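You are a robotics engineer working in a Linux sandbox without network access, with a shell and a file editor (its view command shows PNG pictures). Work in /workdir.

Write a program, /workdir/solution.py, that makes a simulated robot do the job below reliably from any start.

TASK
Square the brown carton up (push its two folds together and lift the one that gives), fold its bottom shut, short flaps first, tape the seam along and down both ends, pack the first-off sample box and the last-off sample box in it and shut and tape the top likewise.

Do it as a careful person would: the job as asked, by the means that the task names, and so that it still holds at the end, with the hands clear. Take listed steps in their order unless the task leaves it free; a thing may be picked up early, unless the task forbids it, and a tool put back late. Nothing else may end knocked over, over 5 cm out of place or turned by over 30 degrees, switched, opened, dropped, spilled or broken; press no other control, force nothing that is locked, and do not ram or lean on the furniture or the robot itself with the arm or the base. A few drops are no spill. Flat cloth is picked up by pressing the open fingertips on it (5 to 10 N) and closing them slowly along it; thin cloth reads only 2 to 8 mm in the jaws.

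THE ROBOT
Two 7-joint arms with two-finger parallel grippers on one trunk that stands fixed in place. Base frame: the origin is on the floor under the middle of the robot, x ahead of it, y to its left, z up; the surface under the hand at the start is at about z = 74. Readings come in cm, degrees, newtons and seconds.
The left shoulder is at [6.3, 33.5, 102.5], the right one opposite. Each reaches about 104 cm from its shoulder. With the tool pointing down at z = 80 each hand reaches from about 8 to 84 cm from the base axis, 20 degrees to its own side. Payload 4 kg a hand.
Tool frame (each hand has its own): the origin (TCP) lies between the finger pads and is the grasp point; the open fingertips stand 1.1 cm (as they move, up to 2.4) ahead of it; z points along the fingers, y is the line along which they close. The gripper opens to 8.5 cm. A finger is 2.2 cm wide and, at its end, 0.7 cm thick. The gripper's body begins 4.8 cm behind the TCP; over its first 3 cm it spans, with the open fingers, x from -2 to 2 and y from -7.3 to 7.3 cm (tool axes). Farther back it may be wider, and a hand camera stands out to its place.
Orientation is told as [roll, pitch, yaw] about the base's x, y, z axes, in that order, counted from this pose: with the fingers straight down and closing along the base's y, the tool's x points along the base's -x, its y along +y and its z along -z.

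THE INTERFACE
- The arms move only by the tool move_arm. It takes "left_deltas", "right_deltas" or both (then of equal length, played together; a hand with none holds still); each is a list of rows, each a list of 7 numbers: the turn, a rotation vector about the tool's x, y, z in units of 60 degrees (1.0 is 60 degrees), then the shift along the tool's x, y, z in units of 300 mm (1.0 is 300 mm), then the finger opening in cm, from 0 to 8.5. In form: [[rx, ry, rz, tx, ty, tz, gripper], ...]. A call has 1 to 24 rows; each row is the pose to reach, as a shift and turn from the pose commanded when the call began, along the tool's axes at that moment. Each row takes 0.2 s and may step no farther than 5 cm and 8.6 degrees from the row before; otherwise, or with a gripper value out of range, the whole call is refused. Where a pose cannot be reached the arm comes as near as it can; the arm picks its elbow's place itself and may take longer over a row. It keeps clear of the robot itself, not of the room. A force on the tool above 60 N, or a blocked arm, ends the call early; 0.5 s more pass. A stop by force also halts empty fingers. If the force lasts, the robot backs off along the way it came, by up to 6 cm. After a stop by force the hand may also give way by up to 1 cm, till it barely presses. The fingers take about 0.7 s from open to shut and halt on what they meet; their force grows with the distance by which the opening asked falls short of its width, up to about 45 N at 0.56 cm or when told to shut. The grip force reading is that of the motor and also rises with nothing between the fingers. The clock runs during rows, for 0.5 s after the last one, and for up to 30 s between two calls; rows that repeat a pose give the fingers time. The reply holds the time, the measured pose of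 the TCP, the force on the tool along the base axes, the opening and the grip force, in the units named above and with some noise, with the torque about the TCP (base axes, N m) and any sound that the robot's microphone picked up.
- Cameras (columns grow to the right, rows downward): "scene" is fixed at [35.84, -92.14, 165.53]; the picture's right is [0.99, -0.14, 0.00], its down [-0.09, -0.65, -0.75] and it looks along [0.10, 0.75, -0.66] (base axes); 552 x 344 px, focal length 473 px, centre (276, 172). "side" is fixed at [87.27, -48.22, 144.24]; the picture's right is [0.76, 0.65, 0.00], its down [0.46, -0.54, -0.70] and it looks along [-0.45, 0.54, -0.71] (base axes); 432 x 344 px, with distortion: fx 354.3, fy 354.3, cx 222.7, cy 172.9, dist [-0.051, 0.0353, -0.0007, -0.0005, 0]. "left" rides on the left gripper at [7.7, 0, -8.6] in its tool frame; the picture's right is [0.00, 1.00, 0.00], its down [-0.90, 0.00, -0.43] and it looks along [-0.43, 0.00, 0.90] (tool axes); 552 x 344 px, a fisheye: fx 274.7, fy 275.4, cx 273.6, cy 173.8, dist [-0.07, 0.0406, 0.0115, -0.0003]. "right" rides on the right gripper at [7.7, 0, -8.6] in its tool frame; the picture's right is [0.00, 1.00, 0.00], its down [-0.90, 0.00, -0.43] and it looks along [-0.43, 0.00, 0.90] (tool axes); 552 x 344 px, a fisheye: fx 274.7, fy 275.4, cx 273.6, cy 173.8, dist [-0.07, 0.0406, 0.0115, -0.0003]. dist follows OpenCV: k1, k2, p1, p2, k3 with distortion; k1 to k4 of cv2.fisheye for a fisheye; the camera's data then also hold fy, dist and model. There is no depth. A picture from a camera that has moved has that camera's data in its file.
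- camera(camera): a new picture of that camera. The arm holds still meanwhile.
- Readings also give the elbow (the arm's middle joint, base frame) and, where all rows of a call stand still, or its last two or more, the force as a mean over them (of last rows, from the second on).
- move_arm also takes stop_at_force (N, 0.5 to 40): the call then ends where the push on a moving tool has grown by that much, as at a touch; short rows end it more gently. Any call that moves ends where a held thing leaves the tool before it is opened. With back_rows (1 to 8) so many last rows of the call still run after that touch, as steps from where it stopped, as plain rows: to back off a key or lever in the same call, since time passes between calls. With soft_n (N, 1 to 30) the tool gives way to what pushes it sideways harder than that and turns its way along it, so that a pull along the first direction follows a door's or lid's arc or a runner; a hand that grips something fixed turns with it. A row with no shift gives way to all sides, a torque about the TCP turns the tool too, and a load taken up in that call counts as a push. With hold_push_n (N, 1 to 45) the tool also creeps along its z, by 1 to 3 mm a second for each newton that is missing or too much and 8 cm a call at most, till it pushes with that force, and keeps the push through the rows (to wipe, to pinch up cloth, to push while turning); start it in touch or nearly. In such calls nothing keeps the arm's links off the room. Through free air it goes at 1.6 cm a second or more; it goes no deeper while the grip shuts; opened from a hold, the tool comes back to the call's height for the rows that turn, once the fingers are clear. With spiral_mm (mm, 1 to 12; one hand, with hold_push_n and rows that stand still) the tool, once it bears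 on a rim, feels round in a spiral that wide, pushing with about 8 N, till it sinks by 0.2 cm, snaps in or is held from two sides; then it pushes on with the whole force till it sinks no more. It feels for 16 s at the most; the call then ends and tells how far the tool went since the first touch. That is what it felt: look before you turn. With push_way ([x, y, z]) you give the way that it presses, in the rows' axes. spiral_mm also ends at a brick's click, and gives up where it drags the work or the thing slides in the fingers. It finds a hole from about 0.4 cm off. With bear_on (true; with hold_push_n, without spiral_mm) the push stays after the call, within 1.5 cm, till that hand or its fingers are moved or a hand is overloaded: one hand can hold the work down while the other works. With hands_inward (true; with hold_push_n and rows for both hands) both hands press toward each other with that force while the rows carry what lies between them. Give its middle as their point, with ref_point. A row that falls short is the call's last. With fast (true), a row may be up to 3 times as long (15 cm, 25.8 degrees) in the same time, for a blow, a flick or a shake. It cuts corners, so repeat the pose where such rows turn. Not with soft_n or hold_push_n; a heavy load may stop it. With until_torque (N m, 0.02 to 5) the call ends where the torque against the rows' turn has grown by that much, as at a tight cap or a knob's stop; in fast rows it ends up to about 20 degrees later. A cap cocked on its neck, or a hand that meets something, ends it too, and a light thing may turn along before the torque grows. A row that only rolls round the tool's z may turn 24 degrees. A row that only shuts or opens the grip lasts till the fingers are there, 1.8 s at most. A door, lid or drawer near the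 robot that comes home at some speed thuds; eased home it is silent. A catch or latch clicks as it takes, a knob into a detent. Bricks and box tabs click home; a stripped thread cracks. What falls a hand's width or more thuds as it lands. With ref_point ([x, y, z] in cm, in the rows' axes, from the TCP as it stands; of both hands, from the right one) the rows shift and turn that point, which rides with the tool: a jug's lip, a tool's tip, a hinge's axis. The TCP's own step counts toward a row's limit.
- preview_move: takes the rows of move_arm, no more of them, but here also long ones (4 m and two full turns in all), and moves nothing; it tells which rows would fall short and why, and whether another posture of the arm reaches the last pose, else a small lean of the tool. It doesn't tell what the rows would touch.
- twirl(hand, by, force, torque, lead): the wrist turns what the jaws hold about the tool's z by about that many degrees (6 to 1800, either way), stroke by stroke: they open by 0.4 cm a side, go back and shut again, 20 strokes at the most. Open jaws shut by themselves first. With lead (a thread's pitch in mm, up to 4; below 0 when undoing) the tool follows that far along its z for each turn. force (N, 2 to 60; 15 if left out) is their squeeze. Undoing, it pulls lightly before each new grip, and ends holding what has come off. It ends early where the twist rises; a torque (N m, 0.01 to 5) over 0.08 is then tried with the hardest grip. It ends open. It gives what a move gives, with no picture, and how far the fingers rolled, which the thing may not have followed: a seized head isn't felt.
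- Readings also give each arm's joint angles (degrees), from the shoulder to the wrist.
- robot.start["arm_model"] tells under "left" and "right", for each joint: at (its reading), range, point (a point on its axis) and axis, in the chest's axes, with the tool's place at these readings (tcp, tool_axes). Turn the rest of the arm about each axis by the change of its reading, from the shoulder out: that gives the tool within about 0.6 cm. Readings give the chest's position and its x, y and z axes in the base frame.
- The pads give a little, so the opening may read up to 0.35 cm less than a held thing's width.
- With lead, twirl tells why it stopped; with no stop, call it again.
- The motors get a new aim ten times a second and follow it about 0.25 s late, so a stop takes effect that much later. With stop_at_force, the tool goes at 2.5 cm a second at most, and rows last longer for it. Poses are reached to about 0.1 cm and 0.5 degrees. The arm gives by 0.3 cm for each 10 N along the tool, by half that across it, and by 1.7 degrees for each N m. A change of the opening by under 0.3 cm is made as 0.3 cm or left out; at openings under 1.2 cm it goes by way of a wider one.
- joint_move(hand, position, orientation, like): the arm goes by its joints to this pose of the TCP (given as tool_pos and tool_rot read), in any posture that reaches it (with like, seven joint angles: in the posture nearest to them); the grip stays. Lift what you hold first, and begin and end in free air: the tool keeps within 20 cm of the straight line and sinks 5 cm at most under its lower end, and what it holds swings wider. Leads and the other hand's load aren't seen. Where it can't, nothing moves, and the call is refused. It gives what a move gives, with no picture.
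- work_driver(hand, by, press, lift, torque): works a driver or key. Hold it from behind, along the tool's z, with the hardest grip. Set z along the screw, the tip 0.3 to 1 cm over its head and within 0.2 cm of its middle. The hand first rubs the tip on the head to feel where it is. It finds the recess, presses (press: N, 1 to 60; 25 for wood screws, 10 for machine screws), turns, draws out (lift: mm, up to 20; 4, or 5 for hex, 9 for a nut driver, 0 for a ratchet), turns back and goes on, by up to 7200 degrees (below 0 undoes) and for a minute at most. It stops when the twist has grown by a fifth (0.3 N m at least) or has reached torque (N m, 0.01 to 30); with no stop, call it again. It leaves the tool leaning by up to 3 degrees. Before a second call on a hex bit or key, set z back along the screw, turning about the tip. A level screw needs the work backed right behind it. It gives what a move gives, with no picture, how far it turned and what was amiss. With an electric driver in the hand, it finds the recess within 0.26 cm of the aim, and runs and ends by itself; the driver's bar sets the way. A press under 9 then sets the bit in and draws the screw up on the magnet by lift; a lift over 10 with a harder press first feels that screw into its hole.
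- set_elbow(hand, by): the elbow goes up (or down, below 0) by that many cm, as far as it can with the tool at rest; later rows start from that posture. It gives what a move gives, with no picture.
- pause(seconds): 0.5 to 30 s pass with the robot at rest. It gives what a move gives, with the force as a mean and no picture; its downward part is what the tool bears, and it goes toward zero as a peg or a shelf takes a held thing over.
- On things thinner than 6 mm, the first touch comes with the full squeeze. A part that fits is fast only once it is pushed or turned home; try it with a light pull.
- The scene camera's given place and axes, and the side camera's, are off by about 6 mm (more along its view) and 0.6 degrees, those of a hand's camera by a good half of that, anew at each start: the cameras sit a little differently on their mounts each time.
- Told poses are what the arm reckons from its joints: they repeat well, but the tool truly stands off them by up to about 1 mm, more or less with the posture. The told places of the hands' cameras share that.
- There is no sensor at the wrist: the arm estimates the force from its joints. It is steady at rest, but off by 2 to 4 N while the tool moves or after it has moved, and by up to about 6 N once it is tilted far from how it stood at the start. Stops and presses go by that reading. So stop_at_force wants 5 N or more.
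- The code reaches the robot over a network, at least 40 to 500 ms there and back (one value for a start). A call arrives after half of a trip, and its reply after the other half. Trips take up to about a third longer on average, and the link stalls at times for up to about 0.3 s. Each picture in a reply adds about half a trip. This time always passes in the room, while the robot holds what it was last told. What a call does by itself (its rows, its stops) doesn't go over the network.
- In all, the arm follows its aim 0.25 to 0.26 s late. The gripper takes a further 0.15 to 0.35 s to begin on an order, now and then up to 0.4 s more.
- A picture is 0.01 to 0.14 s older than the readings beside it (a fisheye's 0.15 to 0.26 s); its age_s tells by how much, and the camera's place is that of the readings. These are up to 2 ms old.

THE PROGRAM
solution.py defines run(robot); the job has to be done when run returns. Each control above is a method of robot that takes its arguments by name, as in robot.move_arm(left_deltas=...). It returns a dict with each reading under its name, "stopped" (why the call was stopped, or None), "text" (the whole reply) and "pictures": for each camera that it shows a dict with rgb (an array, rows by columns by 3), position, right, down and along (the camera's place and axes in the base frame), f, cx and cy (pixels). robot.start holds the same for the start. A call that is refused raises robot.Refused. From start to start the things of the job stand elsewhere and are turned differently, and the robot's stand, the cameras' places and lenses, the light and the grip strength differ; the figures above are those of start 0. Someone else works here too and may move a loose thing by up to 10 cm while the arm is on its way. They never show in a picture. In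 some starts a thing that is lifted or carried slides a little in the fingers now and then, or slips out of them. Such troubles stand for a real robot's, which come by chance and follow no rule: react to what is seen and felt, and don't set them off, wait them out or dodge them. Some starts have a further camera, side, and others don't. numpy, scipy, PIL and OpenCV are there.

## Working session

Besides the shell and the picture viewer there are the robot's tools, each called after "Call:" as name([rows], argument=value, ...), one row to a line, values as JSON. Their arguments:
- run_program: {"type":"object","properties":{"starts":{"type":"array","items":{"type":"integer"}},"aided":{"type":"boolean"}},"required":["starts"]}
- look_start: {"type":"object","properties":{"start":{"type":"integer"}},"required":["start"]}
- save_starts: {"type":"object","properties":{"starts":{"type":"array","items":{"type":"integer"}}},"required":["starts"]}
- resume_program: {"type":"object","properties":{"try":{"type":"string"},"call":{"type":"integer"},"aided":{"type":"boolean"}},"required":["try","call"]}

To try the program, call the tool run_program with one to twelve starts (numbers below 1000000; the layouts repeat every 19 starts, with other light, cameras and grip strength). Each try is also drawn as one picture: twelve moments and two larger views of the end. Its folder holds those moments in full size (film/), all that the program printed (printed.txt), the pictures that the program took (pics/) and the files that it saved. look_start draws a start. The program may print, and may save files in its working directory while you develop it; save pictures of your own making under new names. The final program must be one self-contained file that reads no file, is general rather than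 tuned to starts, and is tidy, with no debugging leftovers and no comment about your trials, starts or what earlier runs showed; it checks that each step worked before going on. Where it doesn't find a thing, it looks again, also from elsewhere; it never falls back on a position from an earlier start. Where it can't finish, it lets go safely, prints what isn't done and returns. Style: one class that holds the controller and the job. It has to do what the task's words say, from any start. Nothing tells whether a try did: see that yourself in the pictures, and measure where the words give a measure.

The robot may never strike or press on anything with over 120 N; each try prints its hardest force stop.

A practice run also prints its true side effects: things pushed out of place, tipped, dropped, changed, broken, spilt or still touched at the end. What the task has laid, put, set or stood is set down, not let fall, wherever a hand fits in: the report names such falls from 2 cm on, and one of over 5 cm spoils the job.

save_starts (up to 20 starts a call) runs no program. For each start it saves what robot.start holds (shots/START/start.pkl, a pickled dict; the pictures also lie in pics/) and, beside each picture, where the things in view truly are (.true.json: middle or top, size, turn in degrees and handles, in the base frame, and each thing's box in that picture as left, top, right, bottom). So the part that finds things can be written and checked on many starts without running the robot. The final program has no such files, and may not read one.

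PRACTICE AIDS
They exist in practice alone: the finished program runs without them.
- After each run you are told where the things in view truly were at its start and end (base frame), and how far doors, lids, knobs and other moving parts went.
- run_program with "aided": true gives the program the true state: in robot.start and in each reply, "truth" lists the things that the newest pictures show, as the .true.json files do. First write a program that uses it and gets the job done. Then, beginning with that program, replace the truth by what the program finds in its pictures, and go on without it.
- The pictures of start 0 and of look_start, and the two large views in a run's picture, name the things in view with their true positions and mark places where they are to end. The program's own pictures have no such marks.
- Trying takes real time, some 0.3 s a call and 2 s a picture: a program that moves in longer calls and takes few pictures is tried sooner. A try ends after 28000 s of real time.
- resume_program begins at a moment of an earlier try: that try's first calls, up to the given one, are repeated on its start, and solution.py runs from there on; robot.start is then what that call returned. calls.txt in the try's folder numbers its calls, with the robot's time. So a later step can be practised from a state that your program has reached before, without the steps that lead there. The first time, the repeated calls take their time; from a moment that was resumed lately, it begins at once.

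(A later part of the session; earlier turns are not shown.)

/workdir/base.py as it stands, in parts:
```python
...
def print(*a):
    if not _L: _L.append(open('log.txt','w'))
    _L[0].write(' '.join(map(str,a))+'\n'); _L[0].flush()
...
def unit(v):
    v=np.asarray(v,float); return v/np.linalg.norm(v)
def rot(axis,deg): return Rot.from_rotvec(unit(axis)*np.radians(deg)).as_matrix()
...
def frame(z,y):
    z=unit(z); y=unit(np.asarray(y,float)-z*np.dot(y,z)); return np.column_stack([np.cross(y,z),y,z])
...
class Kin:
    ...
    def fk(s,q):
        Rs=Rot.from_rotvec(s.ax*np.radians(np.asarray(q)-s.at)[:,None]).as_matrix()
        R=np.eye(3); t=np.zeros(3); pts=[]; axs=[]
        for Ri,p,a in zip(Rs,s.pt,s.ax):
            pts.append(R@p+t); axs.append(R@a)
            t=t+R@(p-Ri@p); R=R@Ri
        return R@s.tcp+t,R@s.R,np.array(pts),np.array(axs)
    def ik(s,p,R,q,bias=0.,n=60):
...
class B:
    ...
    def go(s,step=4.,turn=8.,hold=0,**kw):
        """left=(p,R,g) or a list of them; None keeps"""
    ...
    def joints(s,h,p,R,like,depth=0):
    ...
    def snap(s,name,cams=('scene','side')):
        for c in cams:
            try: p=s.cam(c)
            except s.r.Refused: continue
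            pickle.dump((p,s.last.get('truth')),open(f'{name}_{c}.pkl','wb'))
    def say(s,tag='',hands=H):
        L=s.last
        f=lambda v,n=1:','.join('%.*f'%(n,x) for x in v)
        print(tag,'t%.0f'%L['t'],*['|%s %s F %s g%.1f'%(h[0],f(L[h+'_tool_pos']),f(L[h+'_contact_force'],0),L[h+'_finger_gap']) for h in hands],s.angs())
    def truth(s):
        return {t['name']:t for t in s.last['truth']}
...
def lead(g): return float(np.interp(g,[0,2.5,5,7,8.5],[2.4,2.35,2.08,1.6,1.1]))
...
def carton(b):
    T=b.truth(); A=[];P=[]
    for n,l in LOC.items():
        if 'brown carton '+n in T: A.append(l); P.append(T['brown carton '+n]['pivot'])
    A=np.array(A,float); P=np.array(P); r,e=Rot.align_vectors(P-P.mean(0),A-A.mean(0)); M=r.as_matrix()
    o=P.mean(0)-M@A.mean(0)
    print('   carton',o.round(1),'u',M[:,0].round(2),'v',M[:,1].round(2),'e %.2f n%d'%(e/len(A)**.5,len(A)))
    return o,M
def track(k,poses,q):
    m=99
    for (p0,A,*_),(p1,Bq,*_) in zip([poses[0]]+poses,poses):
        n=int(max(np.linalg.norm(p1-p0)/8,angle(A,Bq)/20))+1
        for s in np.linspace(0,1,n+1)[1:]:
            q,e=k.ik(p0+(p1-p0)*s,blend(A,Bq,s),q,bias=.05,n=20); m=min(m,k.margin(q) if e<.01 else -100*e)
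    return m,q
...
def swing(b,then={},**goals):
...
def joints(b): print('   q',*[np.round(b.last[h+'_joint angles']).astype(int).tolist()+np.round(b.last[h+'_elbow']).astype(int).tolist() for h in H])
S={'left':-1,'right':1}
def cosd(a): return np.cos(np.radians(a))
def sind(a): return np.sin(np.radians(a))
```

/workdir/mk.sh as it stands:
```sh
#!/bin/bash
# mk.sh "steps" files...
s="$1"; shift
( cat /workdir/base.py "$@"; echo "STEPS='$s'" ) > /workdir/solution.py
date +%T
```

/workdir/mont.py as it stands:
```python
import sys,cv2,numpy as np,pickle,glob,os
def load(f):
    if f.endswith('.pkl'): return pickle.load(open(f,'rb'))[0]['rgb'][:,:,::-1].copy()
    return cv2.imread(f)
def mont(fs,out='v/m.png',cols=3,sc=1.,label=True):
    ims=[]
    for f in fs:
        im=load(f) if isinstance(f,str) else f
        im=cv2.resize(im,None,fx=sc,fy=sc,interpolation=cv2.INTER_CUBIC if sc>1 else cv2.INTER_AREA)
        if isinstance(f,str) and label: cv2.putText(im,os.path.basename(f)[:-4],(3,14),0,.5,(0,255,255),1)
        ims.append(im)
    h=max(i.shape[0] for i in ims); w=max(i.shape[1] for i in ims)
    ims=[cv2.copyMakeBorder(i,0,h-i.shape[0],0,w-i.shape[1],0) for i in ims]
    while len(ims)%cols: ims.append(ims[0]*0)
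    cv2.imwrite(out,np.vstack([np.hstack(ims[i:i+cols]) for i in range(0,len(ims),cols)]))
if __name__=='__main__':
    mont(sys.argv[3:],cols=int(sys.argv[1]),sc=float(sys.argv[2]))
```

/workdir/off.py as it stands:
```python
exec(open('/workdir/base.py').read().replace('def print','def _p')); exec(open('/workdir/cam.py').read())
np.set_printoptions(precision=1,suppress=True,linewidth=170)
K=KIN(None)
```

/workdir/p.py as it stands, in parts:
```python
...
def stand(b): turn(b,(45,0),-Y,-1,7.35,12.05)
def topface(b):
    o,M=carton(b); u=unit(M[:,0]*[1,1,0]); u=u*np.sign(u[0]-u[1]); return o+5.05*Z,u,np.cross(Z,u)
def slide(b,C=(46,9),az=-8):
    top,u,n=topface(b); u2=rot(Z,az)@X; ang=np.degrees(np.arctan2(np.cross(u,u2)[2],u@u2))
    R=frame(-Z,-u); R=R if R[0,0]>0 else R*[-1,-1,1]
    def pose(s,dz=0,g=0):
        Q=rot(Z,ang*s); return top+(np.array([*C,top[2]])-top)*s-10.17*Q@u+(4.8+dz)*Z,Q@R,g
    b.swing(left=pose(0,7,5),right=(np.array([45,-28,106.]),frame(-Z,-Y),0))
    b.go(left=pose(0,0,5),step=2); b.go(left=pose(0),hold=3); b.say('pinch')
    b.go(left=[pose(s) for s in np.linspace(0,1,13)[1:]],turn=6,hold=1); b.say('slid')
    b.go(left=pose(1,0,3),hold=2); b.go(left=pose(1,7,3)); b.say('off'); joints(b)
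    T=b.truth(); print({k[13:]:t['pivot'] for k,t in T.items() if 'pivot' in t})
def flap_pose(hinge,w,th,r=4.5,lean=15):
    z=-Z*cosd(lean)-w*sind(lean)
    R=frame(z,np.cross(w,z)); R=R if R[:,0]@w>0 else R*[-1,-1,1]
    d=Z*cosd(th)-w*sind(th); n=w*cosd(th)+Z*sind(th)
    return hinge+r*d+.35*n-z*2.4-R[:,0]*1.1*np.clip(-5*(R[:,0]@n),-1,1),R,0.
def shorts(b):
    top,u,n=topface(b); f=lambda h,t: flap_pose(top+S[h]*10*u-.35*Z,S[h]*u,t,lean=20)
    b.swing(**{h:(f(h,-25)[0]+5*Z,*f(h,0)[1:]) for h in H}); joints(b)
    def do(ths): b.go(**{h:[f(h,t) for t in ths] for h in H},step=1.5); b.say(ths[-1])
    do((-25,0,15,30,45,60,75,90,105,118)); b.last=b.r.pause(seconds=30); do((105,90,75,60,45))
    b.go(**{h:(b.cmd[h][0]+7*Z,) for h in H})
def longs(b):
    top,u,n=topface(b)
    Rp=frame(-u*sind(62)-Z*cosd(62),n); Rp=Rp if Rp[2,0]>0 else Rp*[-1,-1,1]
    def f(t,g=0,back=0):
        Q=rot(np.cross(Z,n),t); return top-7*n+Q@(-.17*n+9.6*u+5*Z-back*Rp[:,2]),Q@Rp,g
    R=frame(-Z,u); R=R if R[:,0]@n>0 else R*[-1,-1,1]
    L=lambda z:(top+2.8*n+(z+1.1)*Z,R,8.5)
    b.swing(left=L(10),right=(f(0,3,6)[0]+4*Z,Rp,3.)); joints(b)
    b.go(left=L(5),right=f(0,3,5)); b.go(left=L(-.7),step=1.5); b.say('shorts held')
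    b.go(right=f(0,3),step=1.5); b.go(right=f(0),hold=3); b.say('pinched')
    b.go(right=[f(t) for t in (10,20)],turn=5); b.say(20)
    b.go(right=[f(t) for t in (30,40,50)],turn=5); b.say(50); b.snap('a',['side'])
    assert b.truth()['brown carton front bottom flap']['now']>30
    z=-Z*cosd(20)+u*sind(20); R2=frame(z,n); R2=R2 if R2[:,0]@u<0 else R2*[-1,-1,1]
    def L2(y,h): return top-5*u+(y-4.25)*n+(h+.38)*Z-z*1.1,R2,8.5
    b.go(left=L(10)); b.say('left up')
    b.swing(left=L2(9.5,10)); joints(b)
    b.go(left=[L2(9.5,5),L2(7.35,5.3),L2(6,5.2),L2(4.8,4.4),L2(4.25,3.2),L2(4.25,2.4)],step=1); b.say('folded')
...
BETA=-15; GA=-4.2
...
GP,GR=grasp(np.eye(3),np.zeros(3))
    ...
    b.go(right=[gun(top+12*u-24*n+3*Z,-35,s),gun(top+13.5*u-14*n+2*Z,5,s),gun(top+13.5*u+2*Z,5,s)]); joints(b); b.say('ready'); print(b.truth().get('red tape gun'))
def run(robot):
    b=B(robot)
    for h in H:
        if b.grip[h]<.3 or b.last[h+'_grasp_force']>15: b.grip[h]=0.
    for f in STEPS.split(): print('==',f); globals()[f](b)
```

View /workdir/start0/pics/000_scene.png

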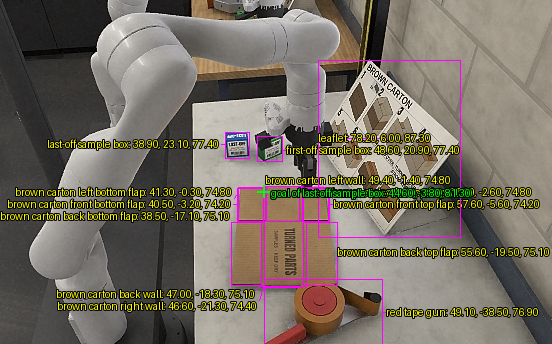

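```bash
cd /workdir && cat runs/021_start3/log.txt | cut -c1-220; ls runs/021_start3 runs/021_start3/film; cat runs/021_start3/calls.txt | cut -c1-100; cat shots/3/pics/000_scene.true.json | head -c 3500
```

```text
== shorts
   carton [45.   0.  86.1] u [-0.01 -1.   -0.  ] v [-0.  0. -1.] e 0.33 n11
   q [15, 15, 4, 98, -23, 65, -91, 17, 31, 143] [18, 15, 8, 99, -24, 65, -92, 16, -30, 143]
118 t70 |l 45.1,5.6,91.8 F 0,0,3 g0.0 |r 44.9,-5.5,91.9 F 2,2,4 g0.0 |C 37.8,0.3,86.1 y-90.0 t90 W87.2 B 112,111,-0,-0 T 0,-0,1,-0
45 t102 |l 45.1,9.0,96.2 F -0,1,-1 g0.0 |r 44.8,-8.9,96.2 F 1,2,-3 g0.0 |C 37.7,0.4,86.1 y-90.0 t90 W87.2 B 67,66,-0,-0 T 0,-0,1,-0
== longs
   carton [44.9 -0.  86.1] u [-0.02 -1.   -0.  ] v [-0.  0. -1.] e 0.36 n11
   q [32, 32, -11, 67, 6, 81, -41, 25, 22, 138] [-24, 18, -9, 125, -60, 74, 142, 18, -39, 143]
shorts held t111 |l 47.7,-0.1,91.7 F 0,1,2 g8.5 |r 37.4,-13.8,98.6 F 2,2,-2 g3.0 |C 37.7,0.3,86.1 y-90.0 t90 W87.2 B 94,94,-0,-0 T 0,-0,2,-0
pinched t114 |l 47.6,-0.1,91.7 F 0,1,2 g8.5 |r 37.5,-9.4,96.2 F 2,1,-2 g0.4 |C 37.6,0.4,86.1 y-91.0 t90 W87.3 B 94,94,0,-0 T 0,-0,2,-0
20 t116 |l 47.6,-0.1,91.7 F 1,0,2 g8.5 |r 39.2,-9.5,96.0 F -3,2,1 g0.4 |C 37.6,0.3,86.2 y-91.0 t90 W87.6 B 94,94,19,-0 T 0,-0,2,-0
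50 t117 |l 47.7,-0.1,91.7 F -0,2,3 g8.5 |r 41.4,-9.5,94.6 F -0,1,0 g0.4 |C 37.7,0.3,86.3 y-91.0 t91 W87.7 B 95,94,49,-0 T 0,-0,2,-0
left up t119 |l 47.6,-0.0,102.3 F -1,1,-1 g8.5 |r 41.4,-9.5,94.6 F 1,1,1 g0.4 |C 37.8,0.3,86.3 y-91.0 t91 W87.7 B 88,85,49,-0 T 0,-0,2,-0
   q [24, 24, 4, 82, -23, 68, -101, 22, 27, 141] [-10, 47, -7, 104, -56, 83, 98, 36, -39, 131]
folded t126 |l 45.5,5.4,96.1 F 4,1,15 g8.6 |r 41.2,-9.6,94.5 F -3,-0,1 g0.4 |C 37.2,0.0,86.2 y-89.0 t90 W88.6 B 88,86,51,26 T 0,-0,1,-1
right off t129 |l 45.2,5.3,95.7 F 2,-0,12 g8.6 |r 44.1,-16.7,102.0 F -0,2,-3 g1.5 |C 36.6,-0.1,86.1 y-89.0 t90 W88.6 B 88,86,56,23 T 0,-0,6,-4
1 t130 |l 45.4,5.3,94.5 F 4,1,15 g8.6 |r 44.1,-16.7,102.0 F -1,3,-3 g1.5 |C 36.1,-0.1,86.1 y-89.0 t90 W88.5 B 89,88,70,22 T 0,-0,10,-5
pressed t132 |l 45.4,5.4,93.2 F -0,2,17 g8.6 |r 44.1,-16.7,102.0 F -1,3,-3 g1.5 |C 35.7,-0.1,86.1 y-88.0 t90 W88.0 B 90,89,86,18 T 0,-0,9,-2
[0.39488597 0.01664502 0.58923304]
== yaw
released t160 |l 44.9,5.4,101.0 F 0,1,1 g8.5 |r 44.1,-16.7,102.0 F -1,2,-3 g1.5 |C 35.8,-0.1,86.1 y-86.0 t90 W87.5 B 88,86,50,10 T 0,-0,1,-1
   carton [43.   0.1 86.1] u [ 0.05 -1.   -0.  ] v [-0.  0. -1.] e 0.33 n11
   swing left margin 4 [  93.   29.   71.  118.  -34.   52. -171.]
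squeeze t168 |l 42.3,11.7,89.9 F -2,7,1 g6.1 |r 43.7,-11.5,90.0 F 1,-6,-1 g6.0 |C 35.8,-0.3,86.1 y-86.0 t90 W88.3 B 88,85,46,10 T 0,-0,1,-1
yawed t172 |l 33.7,9.4,90.3 F -5,2,-0 g6.0 |r 56.3,4.5,90.5 F 6,-1,-0 g6.0 |C 43.5,-0.1,86.5 y-11.0 t90 W88.9 B 87,85,46,10 T 0,-0,1,-1
   q [90, 26, 66, 119, -30, 50, -176, 7, 14, 140] [38, 52, 7, 50, -9, 80, -44, 33, -13, 128]
off t177 |l 31.7,9.9,100.9 F 0,1,-1 g6.0 |r 50.3,-25.8,103.9 F 0,1,-1 g6.0 |C 43.5,0.0,86.1 y-11.0 t90 W88.7 B 87,85,46,10 T 0,-0,1,-1
== straddle
   carton [45.   7.  86.1] u [ 0.98 -0.19 -0.  ] v [-0. -0. -1.] e 0.30 n11
half t189 |l 38.8,8.2,94.5 F -3,0,12 g8.5 |r 50.3,-25.9,103.9 F 2,1,2 g6.0 |C 44.1,2.1,86.6 y-11.0 t93 W89.3 B 87,86,46,34 T 0,-0,1,13
pressed t191 |l 38.8,8.1,92.6 F -4,-1,16 g8.5 |r 50.3,-25.9,103.9 F 2,1,2 g6.0 |C 44.4,3.5,87.4 y-11.0 t97 W89.6 B 90,88,46,58 T 0,-0,1,16
[ 0.03377126 -0.09727198 -0.02077275]
== pick
at gun t196 |l 38.8,8.1,92.6 F -4,-1,15 g8.5 |r 39.4,-42.0,76.9 F -1,2,-0 g4.2 |C 44.5,3.5,87.4 y-11.0 t97 W89.7 B 90,88,46,58 T -0,-0,1,16
grip t199 |r 39.5,-42.0,77.0 F -1,1,2 g2.2 |C 44.5,3.5,87.4 y-11.0 t97 W89.7 B 90,88,46,58 T -0,-0,1,16
{'name': 'red tape gun', 'centre': [43.2, -38.9, 89.3], 'size': [30.7, 12.5, 5.8], 'yaw': 20.0, 'tilt': 47, 'foot_top_z': [76.1, 102.5], 'handles': [[37.7, -42.7, 96.1]]}
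   q [78, 15, 39, 122, 3, 30, 148, 9, 22, 143] [-3, 22, 9, 104, 4, 67, 28, 22, -34, 141]
   carton [45.8 10.5 86.5] u [ 0.98 -0.19  0.  ] v [-0.02 -0.12 -0.99] e 0.30 n11
   q [78, 15, 39, 122, 3, 30, 148, 9, 22, 143] [1, 54, -18, 89, -110, 77, -35, 40, -33, 127]
ready t207 |l 38.8,8.1,92.6 F -3,-2,15 g8.5 |r 64.0,7.0,111.5 F 1,-1,-10 g2.2 |C 44.5,3.5,87.4 y-11.0 t97 W89.7 B 90,88,46,58 T -0,0,1,16
{'name': 'red tape gun', 'centre': [66.1, 10.3, 106.8], 'size': [30.7, 12.5, 5.8], 'yaw': 83.0, 'tilt': 136, 'foot_top_z': [93.7, 119.8], 'handles': [[63.5, 3.8, 113.3]]}
runs/021_start3:
a_side.pkl
b_left.pkl
b_side.pkl
c_left.pkl
calls.txt
film
film.png
log.txt
pics
printed.txt
solution.py

runs/021_start3/film:
00_60s.png
01_66s.png
02_100s.png
03_108s.png
04_114s.png
05_122s.png
06_158s.png
07_168s.png
08_177s.png
09_187s.png
10_199s.png
11_207s.png
1 5.6 s move_arm
2 7.9 s move_arm
3 9.5 s move_arm
4 11.1 s move_arm
5 15.0 s move_arm
6 17.1 s move_arm
7 18.0 s move_arm
8 22.3 s move_arm
9 25.1 s move_arm
10 28.2 s move_arm
11 33.3 s move_arm
12 36.1 s move_arm
13 39.4 s move_arm
14 43.2 s move_arm
15 49.4 s move_arm
16 50.2 s move_arm
17 51.8 s move_arm
18 53.2 s move_arm
19 57.7 s move_arm
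20 60.1 s move_arm
21 61.5 s move_arm
22 65.8 s move_arm
23 69.5 s move_arm
24 100.1 s pause
25 102.0 s move_arm
26 103.0 s move_arm
27 108.3 s move_arm
28 109.4 s move_arm
29 110.8 s move_arm
30 112.2 s move_arm
31 114.1 s move_arm
32 115.5 s move_arm
33 117.3 s move_arm
34 117.5 s camera
35 118.8 s move_arm
36 121.9 s move_arm
37 125.5 s move_arm
38 127.0 s move_arm
39 129.0 s move_arm
40 130.1 s move_arm
41 132.3 s move_arm
42 132.4 s camera
43 132.7 s camera
44 158.4 s pause
45 159.6 s move_arm
46 164.5 s move_arm
47 166.3 s move_arm
48 167.6 s move_arm
49 172.0 s move_arm
50 173.7 s move_arm
51 177.1 s move_arm
52 182.6 s move_arm
53 187.4 s move_arm
54 189.0 s move_arm
55 191.1 s move_arm
56 191.2 s camera
57 193.9 s move_arm
58 195.1 s move_arm
59 196.4 s move_arm
60 198.8 s move_arm
61 201.8 s move_arm
62 207.2 s move_arm
{"time_s": 0.0, "things": [{"name": "brown carton", "centre": [43.5, 1.8, 74.2], "size": [20.0, 10.1, 0.4], "yaw": -79.0, "tilt": 0, "foot_top_z": [74.0, 74.3], "box": [277, 231, 323, 243]}, {"name": "first-off sample box", "centre": [33.0, 26.8, 77.4], "size": [6.8, 3.6, 6.8], "yaw": 150.0, "tilt": 0, "foot_top_z": [74.0, 80.8], "box": [282, 253, 320, 311]}, {"name": "brown carton inside", "top": [39.1, 0.9, 81.3], "size": [18.8, 12.8], "yaw": -79.0}, {"name": "last-off sample box", "centre": [54.5, 23.0, 77.4], "size": [6.8, 3.6, 6.8], "yaw": 91.0, "tilt": 0, "foot_top_z": [74.0, 80.8], "box": [200, 210, 235, 258]}, {"name": "brown carton back wall", "centre": [46.2, -11.9, 75.1], "moves": "turns", "axis": [-0.98, -0.2, 0.0], "pivot": [48.2, -21.7, 74.9], "now": 178.0, "shut_open": [90.0, 0.0], "box": [296, 160, 355, 205]}, {"name": "brown carton back bottom flap", "centre": [37.8, -13.6, 75.1], "handles": [[35.7, -17.3, 75.1]], "moves": "turns",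 "axis": [0.2, -0.98, 0.0], "pivot": [41.3, -12.9, 75.1], "now": 0.0, "shut_open": [90.0, 0.0], "box": [337, 167, 381, 210]}, {"name": "brown carton right wall", "centre": [46.8, -14.9, 74.4], "moves": "turns", "axis": [-0.98, -0.2, 0.0], "pivot": [45.4, -8.0, 74.3], "now": 2.0, "shut_open": [90.0, 0.0]}, {"name": "brown carton back top flap", "centre": [54.7, -10.2, 75.1], "handles": [[57.4, -9.7, 75.1]], "moves": "turns", "axis": [-0.2, 0.98, 0.0], "pivot": [51.2, -10.9, 75.1], "now": 0.0, "shut_open": [90.0, 0.0], "box": [270, 157, 318, 197]}, {"name": "brown carton right bottom flap", "centre": [38.7, -16.5, 74.4], "handles": [[35.6, -14.8, 74.3]], "moves": "turns", "axis": [-0.2, 0.98, -0.03], "pivot": [42.2, -15.8, 74.4], "now": -0.0, "shut_open": [90.0, 0.0]}, {"name": "brown carton right top flap", "centre": [54.9, -13.2, 74.4], "handles": [[57.6, -12.7, 74.4]], "moves": "turns", "axis": [0.2, -0.98, 0.03], "pivot": [51.4, -13.9, 74.4], "now": -0.0, "shut_open": [90.0, 0.0]}, {"name": "brown carton left wall", "centre": [42.9, 4.8, 74.8], "moves": "turns", "axis": [-0.98, -0.2, 0.0], "pivot": [44.2, -2.1, 74.9], "now": 2.0, "shut_open": [90.0, 0.0], "box": [278, 197, 336, 241]}, {"name": "brown carton front bottom flap", "centre": [35.0, 0.1, 74.2], "handles": [[31.7, 2.7, 74.2]], "moves": "turns", "axis": [-0.2, 0.98, 0.0], "pivot": [38.5, 0.8, 74.2], "now": 0.0, "shut_open": [90.0, 0.0], "box": [323, 202, 371, 249]}, {"name": "brown carton left bottom flap", "centre": [34.8, 3.1, 74.8], "handles": [[32.6, 0.4, 74.9]], "moves": "turns", "axis": [0.2, -0.98, 0.03], "pivot": [38.3, 3.8, 74.8], "now": 0.0, "shut_open": [90.0, 0.0], "box": [321, 205, 366, 247]}, {"name": "brown carton front top flap", "centre": [51.9, 3.5, 74.2], "handles": [[54.6, 4.0, 74.2]], "moves":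 "turns", "axis": [0.2, -0.98, 0.0], "pivot": [48.4, 2.8, 74.2], "now": 0.0, "shut_open": [90.0, 0.0], "box": [248, 192, 294, 232]}, {"name": "brown carton left top flap", "centre": [51.0, 6.4, 74.8], "handles": [[53.6, 6.9, 74.8]], "moves": "turns", "axis": [-0.2, 0.98, -0.03], "pivot": [47.5, 5.7, 74.8], "now": 0.0, "shut_open": [90.0, 0.0], "box": [249, 192, 297, 231]}, {"name": "leaflet", "centre": [75.4, -3.9, 87.3], "size": [42.0, 19.3, 26.5], "yaw": -91.0, "tilt": 0, "foot_top_z": [74.0, 100.5], "box": [130, 53, 287, 217]}]}
```

```bash
cd /workdir && ls v/ && ls runs/002_start0 runs/003_start0 runs/013_start3 runs/014_start3 runs/015_start3 && cat runs/021_start3/printed.txt | head -20
```

```text
all0.png
all1.png
m.png
s0_left.png
s0_right.png
s0_scene.png
s0_side.png
runs/002_start0:
calls.txt
cart2_right.pkl
cart_right.pkl
film
film.png
gun1_right.pkl
gun2_right.pkl
gun3_right.pkl
gun4_right.pkl
gun5_right.pkl
leaf2_left.pkl
leaf3_left.pkl
leaf_left.pkl
pics
printed.txt
solution.py

runs/003_start0:
a_scene.pkl
a_side.pkl
b10_scene.pkl
b10_side.pkl
b30_scene.pkl
b30_side.pkl
b90_scene.pkl
b90_side.pkl
c_scene.pkl
c_side.pkl
calls.txt
film
film.png
pics
printed.txt
solution.py

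runs/013_start3:
calls.txt
film
film.png
log.txt
pics
printed.txt
solution.py

runs/014_start3:
a_left.pkl
b45_left.pkl
b52_left.pkl
c_left.pkl
calls.txt
d_left.pkl
e_left.pkl
film
film.png
log.txt
pics
printed.txt
solution.py

runs/015_start3:
a_left.pkl
b48_left.pkl
b54_left.pkl
c_left.pkl
calls.txt
d_left.pkl
e_left.pkl
film
film.png
log.txt
pics
printed.txt
solution.py
```

```bash
cd /workdir && python3 mont.py 2 1.6 runs/002_start0/leaf_left.pkl runs/002_start0/leaf2_left.pkl runs/002_start0/leaf3_left.pkl runs/002_start0/gun1_right.pkl
```

```text
(no output)
```

View /workdir/v/m.png

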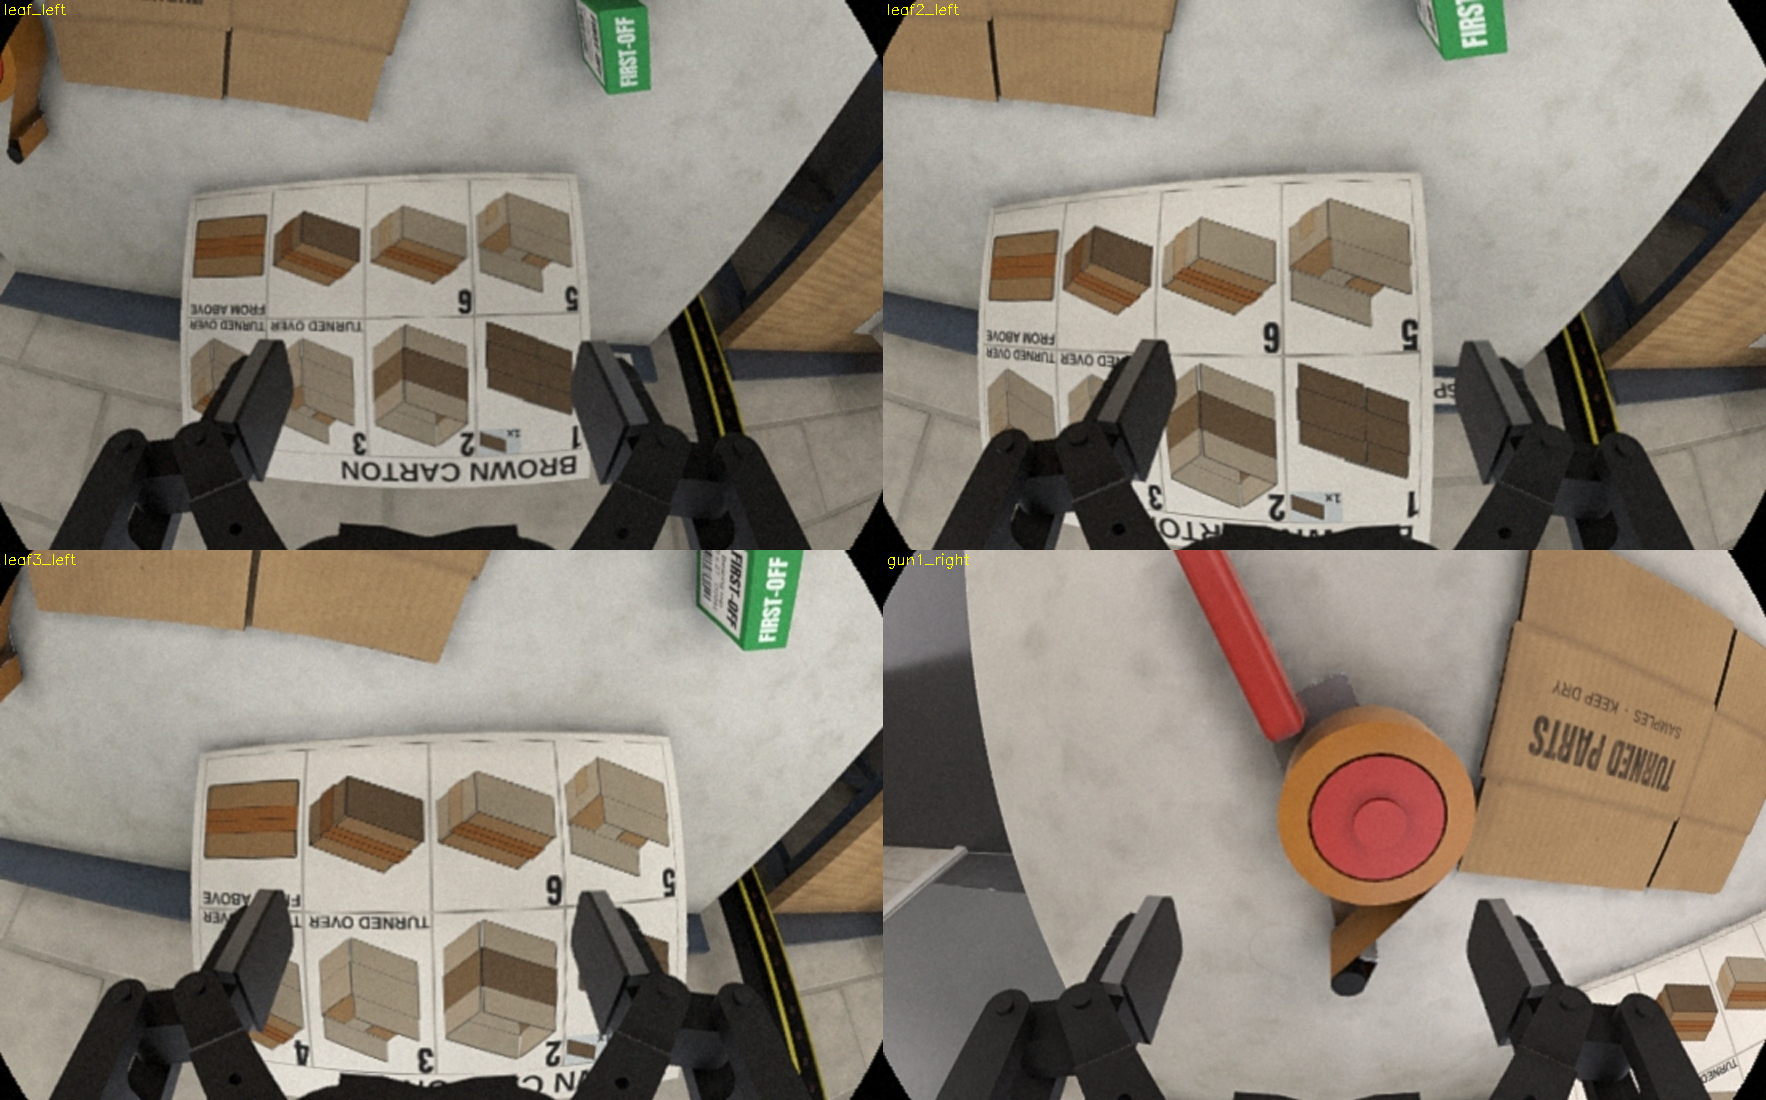

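```bash
cd /workdir && python3 -c "
import pickle,cv2,numpy as np
p=pickle.load(open('runs/002_start0/leaf3_left.pkl','rb'))[0]
im=p['rgb'][110:330,110:440,::-1]
im=cv2.resize(cv2.rotate(im,cv2.ROTATE_180),None,fx=4,fy=4,interpolation=cv2.INTER_CUBIC)
cv2.imwrite('v/m.png',im)"
```

```text
(no output)
```

View /workdir/v/m.png

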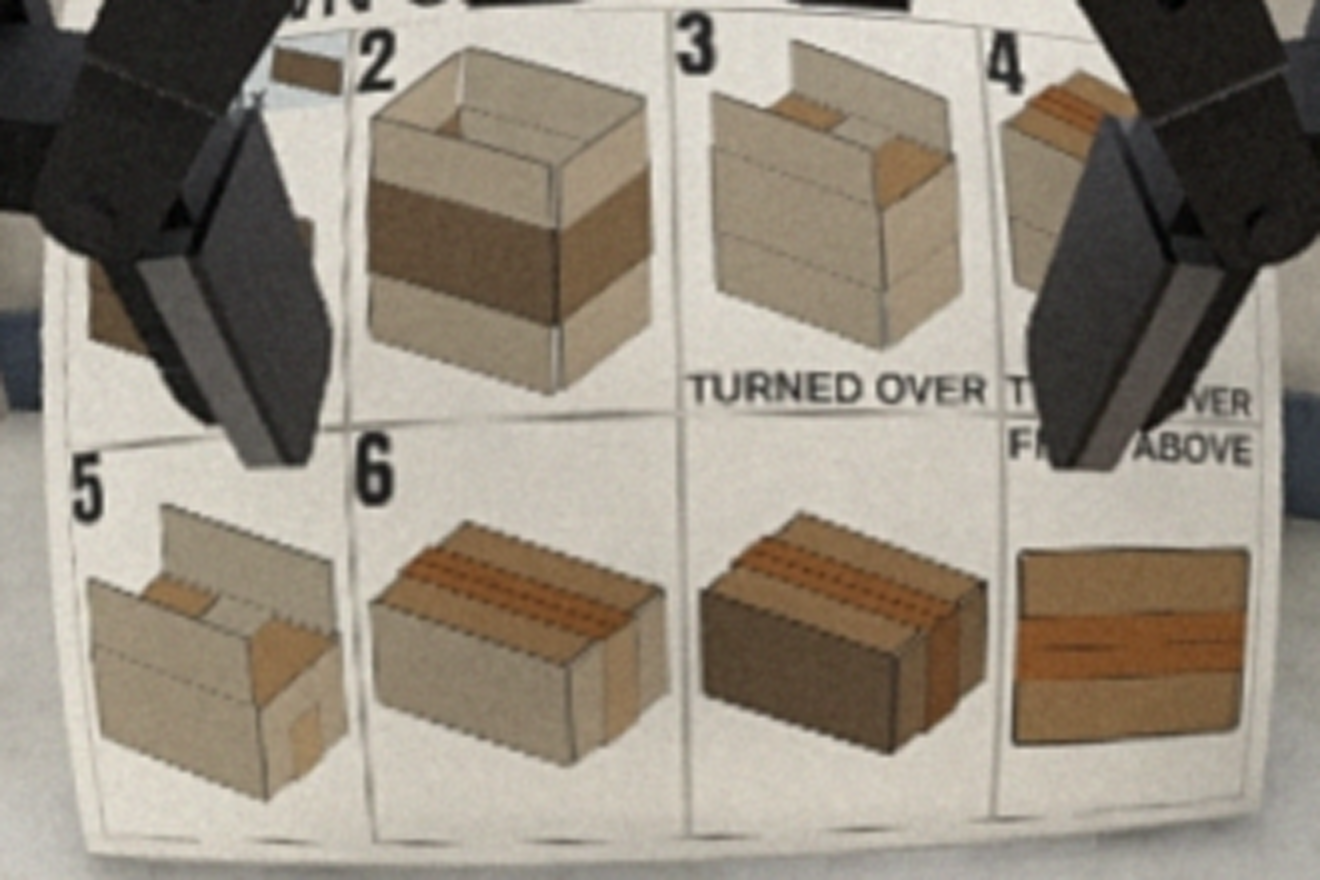

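```bash
cd /workdir && cat > t9.py <<'E'
exec(open('/workdir/off.py').read())
def mk(BETA,GA):
    GR=frame(X*sind(BETA)-Z*cosd(BETA),-Y); GP=np.array([GA,-1.76,0])
    def gun(at,t,s):
        c=np.cross(Z,s); A=-Z*cosd(t)+s*sind(t); Q=np.column_stack([A,np.cross(c,A),c])
        return at+Q@(GP-[14.15,-5.05,0]),Q@GR
    return gun
k=K['right']
for beta in (0,):
  gun=mk(beta,-5)
  for top in (91.5,84.7):
    print('beta',beta,'top',top)
    for yc in (-30,-20,-10,0,8,15,22):
        row=[]
        for az in (140,150,160,170,180,190,200,210):
            s=rot(Z,az)@X; C=np.array([45,yc,top])
            P=[gun(C-11.6*s-5*Z,-5,s),gun(C-10*s+1.2*Z,-5,s),gun(C+1.2*Z,-25,s),gun(C+10*s+1.2*Z,-52,s),gun(C+11.6*s-5*Z,-52,s)]
            q,e=k.ik(*P[0],[0,50,0,90,-100,80,-30],bias=.3)
            m,q=track(k,P,q)
            w=k.fk(q)[2][5]
            row.append('%4d(%3d,%3d)'%(m,w[0],w[1]))
        print(yc,*row)
E
python3 t9.py
```

```text
beta 0 top 91.5
-30 -111(  6,-56)  -72( 10,-56)  -33( 12,-55)    2( 15,-56)   13( 20,-60)   16( 26,-64)   10( 32,-67)    3( 39,-69)
-20 -327(-12,-39) -123( 24,-45)  -86( 19,-52)  -46( 19,-52)   -5( 20,-51)   10( 26,-54)   18( 32,-57)   11( 39,-59)
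-10 -126(  3, -9)  -85(  3,-10) -103( 11,-15)  -80( 28,-40)  -43( 26,-44)   -3( 26,-45)   11( 32,-47)   18( 39,-49)
0  -85(  4, -9)  -50(  7, -9)  -60( 13,-10)  -68( 22,-17)  -52( 29,-29)  -21( 29,-34)    5( 32,-37)   18( 39,-39)
8  -41(  6,  0)  -75(  7, -8)  -26( 11,-10)  -34( 18,-12)  -34( 25,-19)  -15( 28,-25)    5( 32,-29)   17( 39,-31)
15  -28(  6,  7)  -38(  8,  0)  -33( 11, -6)   -1( 15,-10)   -9( 21,-14)    0( 26,-19)    8( 32,-22)   19( 39,-24)
22  -20(  6, 14)  -30(  8,  7)  -41( 11,  0)    3( 15, -4)    7( 20, -8)    8( 26,-12)   14( 32,-15)  -32( 39,-17)
beta 0 top 84.7
-30 -102(  6,-46)  -64(  9,-51)  -26( 12,-53)    3( 15,-56)   15( 20,-60)   17( 26,-64)   11( 32,-67)    3( 39,-69)
-20  -87(  7,-20) -110( 10,-35)  -76( 15,-47)  -38( 18,-50)    0( 20,-50)   12( 26,-54)   19( 32,-57)   12( 39,-59)
-10 -111(  5,-12)  -71(  6,-15)  -87( 11,-26)  -69( 22,-38)  -34( 24,-43)    1( 26,-44)   13( 32,-47)   18( 39,-49)
0  -54(  6, -7)  -33(  7,-11)  -46( 11,-14)  -61( 19,-21)  -42( 26,-29)  -12( 28,-34)    7( 32,-37)   19( 39,-39)
8  -51(  6,  0)  -29(  8, -6)  -15( 11,-11)  -30( 16,-14)  -26( 23,-20)   -7( 27,-26)    7( 32,-29)   18( 39,-31)
15  -64(  6,  7)  -42(  8,  0)  -21( 11, -5)    0( 15,-11)   -3( 20,-15)    2( 26,-19)   10( 32,-22)   20( 39,-24)
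22  -72(  6, 14)  -51(  8,  7)  -30( 11,  1)    6( 15, -4)    8( 20, -8)   10( 26,-12)   15( 32,-15)  -32( 39,-17)
```

```bash
cd /workdir
python3 - <<'E'
s=open('p.py').read()
i=s.index('def topface'); 
new='''def topface(b):
    o,M=carton(b); u=unit(M[:,0]*[1,1,0]); u=u*np.sign(-u[0]-2*u[1]); return o+5.05*Z,u,np.cross(Z,u)
def toward(R,w): return R if R[:,0]@w>0 else R*[-1,-1,1]
def flap_pose(hinge,w,th,r=4.5,lean=15,g=0.):
    z=-Z*cosd(lean)-w*sind(lean)
    R=toward(frame(z,np.cross(w,z)),w)
    d=Z*cosd(th)-w*sind(th); n=w*cosd(th)+Z*sind(th)
    return hinge+r*d+.35*n-z*lead(g)-R[:,0]*1.1*np.clip(-5*(R[:,0]@n),-1,1),R,g
def shorts(b):
    top,u,n=topface(b); f=lambda h,t: flap_pose(top+S[h]*10*u-.35*Z,S[h]*u,t,lean=20)
    b.swing(**{h:(f(h,-25)[0]+5*Z,*f(h,0)[1:]) for h in H})
    def do(ths): b.go(**{h:[f(h,t) for t in ths] for h in H},step=1.5); b.say(ths[-1])
    do((-25,0,15,30,45,60,75,90,105,118)); b.last=b.r.pause(seconds=6); do((105,90,75,60,45))
    b.go(**{h:(b.cmd[h][0]+7*Z,) for h in H})
def longs(b):
    top,u,n=topface(b)
    Rp=toward(frame(-u*sind(62)-Z*cosd(62),n),Z)
    def f(t,g=0,back=0):
        Q=rot(np.cross(Z,n),t); return top-7*n+Q@(-.17*n+9.6*u+5*Z-back*Rp[:,2]),Q@Rp,g
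    R=toward(frame(-Z,u),n)
    L=lambda z,y=2.8:(top+y*n+(z+1.1)*Z,R,8.5)
    b.swing(left=L(10),right=(f(0,3,6)[0]+4*Z,Rp,3.))
    b.go(left=L(5),right=f(0,3,5)); b.go(left=L(-.7),step=1.5); b.say('shorts held')
    b.go(right=f(0,3),step=1.5); b.go(right=f(0),hold=3); b.say('pinched')
    b.go(right=[f(t) for t in (10,20,30,40,50)],turn=5); b.say(50)
    far=lambda t: flap_pose(top+7*n,n,t,5,0,8.5)
    b.go(left=[L(9),L(9,10.5),far(-15)],step=3); joints(b)
    b.go(left=[far(t) for t in (0,15,30,45)],step=1.5); b.say('far 45')
    b.go(left=[far(t) for t in (60,75,90,94)],right=[f(t) for t in (56,62,67,72)],step=1.5); b.say('far 90')
    b.last=b.r.pause(seconds=8); b.say('held')
    b.go(left=[far(t) for t in (75,60,45)]+[L(9,4)],right=[f(t) for t in (62,52,45,45)],step=2)
    b.go(right=f(45,2),hold=2); b.go(right=[f(45,2,5),(f(45,2,8)[0]+5*Z,)],step=2); b.say('off')
def yaw(b,C=(44,0),az=210):
    top,u,n=topface(b); u2=rot(Z,az)@X; ang=np.degrees(np.arctan2(np.cross(u,u2)[2],u@u2))
    def pose(h,s,gap,dz=0):
        w=S[h]*u; R=toward(frame(-Z*cosd(4)-w*sind(4),np.cross(w,Z)),w)
        p=w*(10.35+gap)+(dz-3)*Z-R[:,2]*lead(6)+R[:,0]*1.1; Q=rot(Z,ang*s)
        return top+(np.array([*C,top[2]])-top)*s+Q@p,Q@R,6.
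    way={h:[pose(h,s,-.3,.5) for s in np.linspace(0,1,10)] for h in H}
    b.swing(then=way,**{h:pose(h,0,2,11) for h in H})
    b.go(**{h:[pose(h,0,2),pose(h,0,.4)] for h in H},step=3); b.go(**{h:pose(h,0,-.3) for h in H},step=.3); b.say('squeeze')
    b.go(**way,turn=6); b.say('yawed'); joints(b)
    b.go(**{h:[pose(h,1,-.3,0)]*2+[pose(h,1,.5),pose(h,1,2)] for h in H},step=1)
    b.go(left=pose('left',1,2,14),right=[(pose('right',1,2,14)[0],),(np.array([42,-35,102]),)]); b.say('off')
def straddle(b):
    top,u,n=topface(b)
    z=-Z*cosd(15)-u*sind(15); R2=toward(frame(z,n),-u)
    def L2(h): return top+4*u+(h+.38+.28)*Z-z*lead(5),R2,5.
    b.swing(left=L2(9)); joints(b); b.go(left=L2(2),step=1.5); b.say('half')
    b.go(left=L2(-.6),step=.4); b.say('pressed'); print(b.pose('left')[0]-L2(0)[0]); b.snap('c',['left'])
BETA=0; GA=-4.8
def grasp(Gm,G):
    R=frame(Gm[:,0]*sind(BETA)-Z*cosd(BETA),-Gm[:,1]); return G+Gm@[GA,-1.76,0],R
GP,GR=grasp(np.eye(3),np.zeros(3))
def gun(at,t,s):
    c=np.cross(Z,s); A=-Z*cosd(t)+s*sind(t); Q=np.column_stack([A,np.cross(c,A),c])
    return at+Q@(GP-[14.15,-5.05,0]),Q@GR,0.
def ingrip(b):
    b.snap('g%d'%b.last['t'],['side']); t=b.truth().get('red tape gun'); p,R=b.pose('right')
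    if t: print('   gun in tool',(R.T@(t['centre']-p)).round(1),(R.T@(t['handles'][0]-p)).round(1),'tilt',t['tilt'])
def pick(b):
    G=np.array([42.8,-39.1,76.9]); p,R=grasp(rot(Z,19),G)
    b.swing(right=(p+14*Z,R,4.2)); b.go(right=(p+4*Z,)); b.go(right=(p,),step=1.5); b.go(right=(None,None,0),hold=4); b.say('grip',['right']); ingrip(b)
    b.go(right=(p+2*Z,),step=.5); b.go(right=(p+16*Z,),step=2); ingrip(b)
    top,u,n=topface(b); s=u
    b.go(right=[gun(top-2*u+26*n+3*Z,-5,s),gun(top-12*u+12*n+4*Z,-5,s),gun(top-13.5*u+3*Z,-5,s)],turn=6); joints(b); b.say('ready'); ingrip(b)
'''
j=s.index('def run(robot)')
open('p.py','w').write(s[:i]+new+s[j:])
E
./mk.sh "shorts longs yaw straddle pick" p.py
```

```text
06:57:11
```

Call:
resume_program(try="runs/018_start3", call=21, aided=true)

```text
start 3: the program ran to its end; ended at 158 s after 39 calls; force stops 0; side effects: sample carton back bottom is still touched; sample carton front bottom is still touched; sample tape gun is still touched; picture: runs/022_start3/film.png
truly, at the start (base frame, cm): brown carton middle [43.5, 1.8, 74.2], turned -79.0 degrees; first-off sample box middle [33.0, 26.8, 77.4], turned 150.0 degrees; brown carton inside top [39.1, 0.9, 81.3], turned -79.0 degrees; last-off sample box middle [54.5, 23.0, 77.4], turned 91.0 degrees; brown carton back wall middle [46.2, -11.9, 75.1], turned to 178.0 degrees (shut 90.0, open 0.0); brown carton back bottom flap middle [37.8, -13.6, 75.1], turned to 0.0 degrees (shut 90.0, open 0.0); brown carton right wall middle [46.8, -14.9, 74.4], turned to 2.0 degrees (shut 90.0, open 0.0); brown carton back top flap middle [54.7, -10.2, 75.1], turned to 0.0 degrees (shut 90.0, open 0.0); brown carton right bottom flap middle [38.7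, -16.5, 74.4], turned to -0.0 degrees (shut 90.0, open 0.0); brown carton right top flap middle [54.9, -13.2, 74.4], turned to -0.0 degrees (shut 90.0, open 0.0); brown carton left wall middle [42.9, 4.8, 74.8], turned to 2.0 degrees (shut 90.0, open 0.0); brown carton front bottom flap middle [35.0, 0.1, 74.2], turned to 0.0 degrees (shut 90.0, open 0.0); brown carton left bottom flap middle [34.8, 3.1, 74.8], turned to 0.0 degrees (shut 90.0, open 0.0); brown carton front top flap middle [51.9, 3.5, 74.2], turned to 0.0 degrees (shut 90.0, open 0.0); brown carton left top flap middle [51.0, 6.4, 74.8], turned to 0.0 degrees (shut 90.0, open 0.0); leaflet middle [75.4, -3.9, 87.3], turned -91.0 degrees
truly, at the end (base frame, cm): brown carton middle [39.5, 7.5, 86.1], turned -150.0 degrees; first-off sample box middle [33.0, 26.8, 77.4], turned 150.0 degrees; brown carton inside top [43.1, 1.3, 90.6], turned -150.0 degrees; last-off sample box middle [54.5, 23.0, 77.4], turned 91.0 degrees; brown carton right bottom flap middle [37.4, -2.0, 90.9], turned to 89.4 degrees (shut 90.0, open 0.0); brown carton back bottom flap middle [44.9, -1.9, 91.4], turned to 86.3 degrees (shut 90.0, open 0.0); brown carton front bottom flap middle [41.3, 4.4, 91.4], turned to 87.0 degrees (shut 90.0, open 0.0); red tape gun middle [52.9, -26.9, 99.2], turned 37.0 degrees; brown carton right wall middle [34.3, -3.8, 86.1], turned to 89.5 degrees (shut 90.0, open 0.0); brown carton back wall middle [46.6, -5.0, 86.1], turned to 90.5 degrees (shut 90.0, open 0.0); brown carton left bottom flap middle [48.8, 4.6, 90.9], turned to 89.5 degrees (shut 90.0, open 0.0); brown carton left wall middle [51.9, 6.4, 86.1], turned to 89.5 degrees (shut 90.0, open 0.0); brown carton right top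 flap middle [34.3, -3.8, 77.9], turned to -0.0 degrees (shut 90.0, open 0.0); brown carton front top flap middle [39.6, 7.3, 77.5], turned to 3.3 degrees (shut 90.0, open 0.0); brown carton left top flap middle [51.9, 6.4, 77.9], turned to 0.0 degrees (shut 90.0, open 0.0); leaflet middle [75.4, -3.9, 87.3], turned -91.0 degrees
truly, parts that move: brown carton back wall turns from 90 (shut) to 0 (open) degrees: 178 at the start, 90.4 to 178 on the way, 90.5 at the end; brown carton back bottom flap turns from 90 (shut) to 0 (open) degrees: 0 at the start, -0.2 to 89.5 on the way, 86.3 at the end; brown carton right wall turns from 90 (shut) to 0 (open) degrees: 2 at the start, 2 to 89.6 on the way, 89.5 at the end; brown carton back top flap turns from 90 (shut) to 0 (open) degrees: 0 at the start, 0 to 1.7 on the way, 1.3 at the end; brown carton right bottom flap turns from 90 (shut) to 0 (open) degrees: -0 at the start, -0 to 111.8 on the way, 89.4 at the end; brown carton right top flap turns from 90 (shut) to 0 (open) degrees: -0 at the start, -0 to -0 on the way, -0 at the end; brown carton left wall turns from 90 (shut) to 0 (open) degrees: 2 at the start, 2 to 89.6 on the way, 89.5 at the end; brown carton front bottom flap turns from 90 (shut) to 0 (open) degrees: 0 at the start, -0.3 to 87 on the way, 87 at the end
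```

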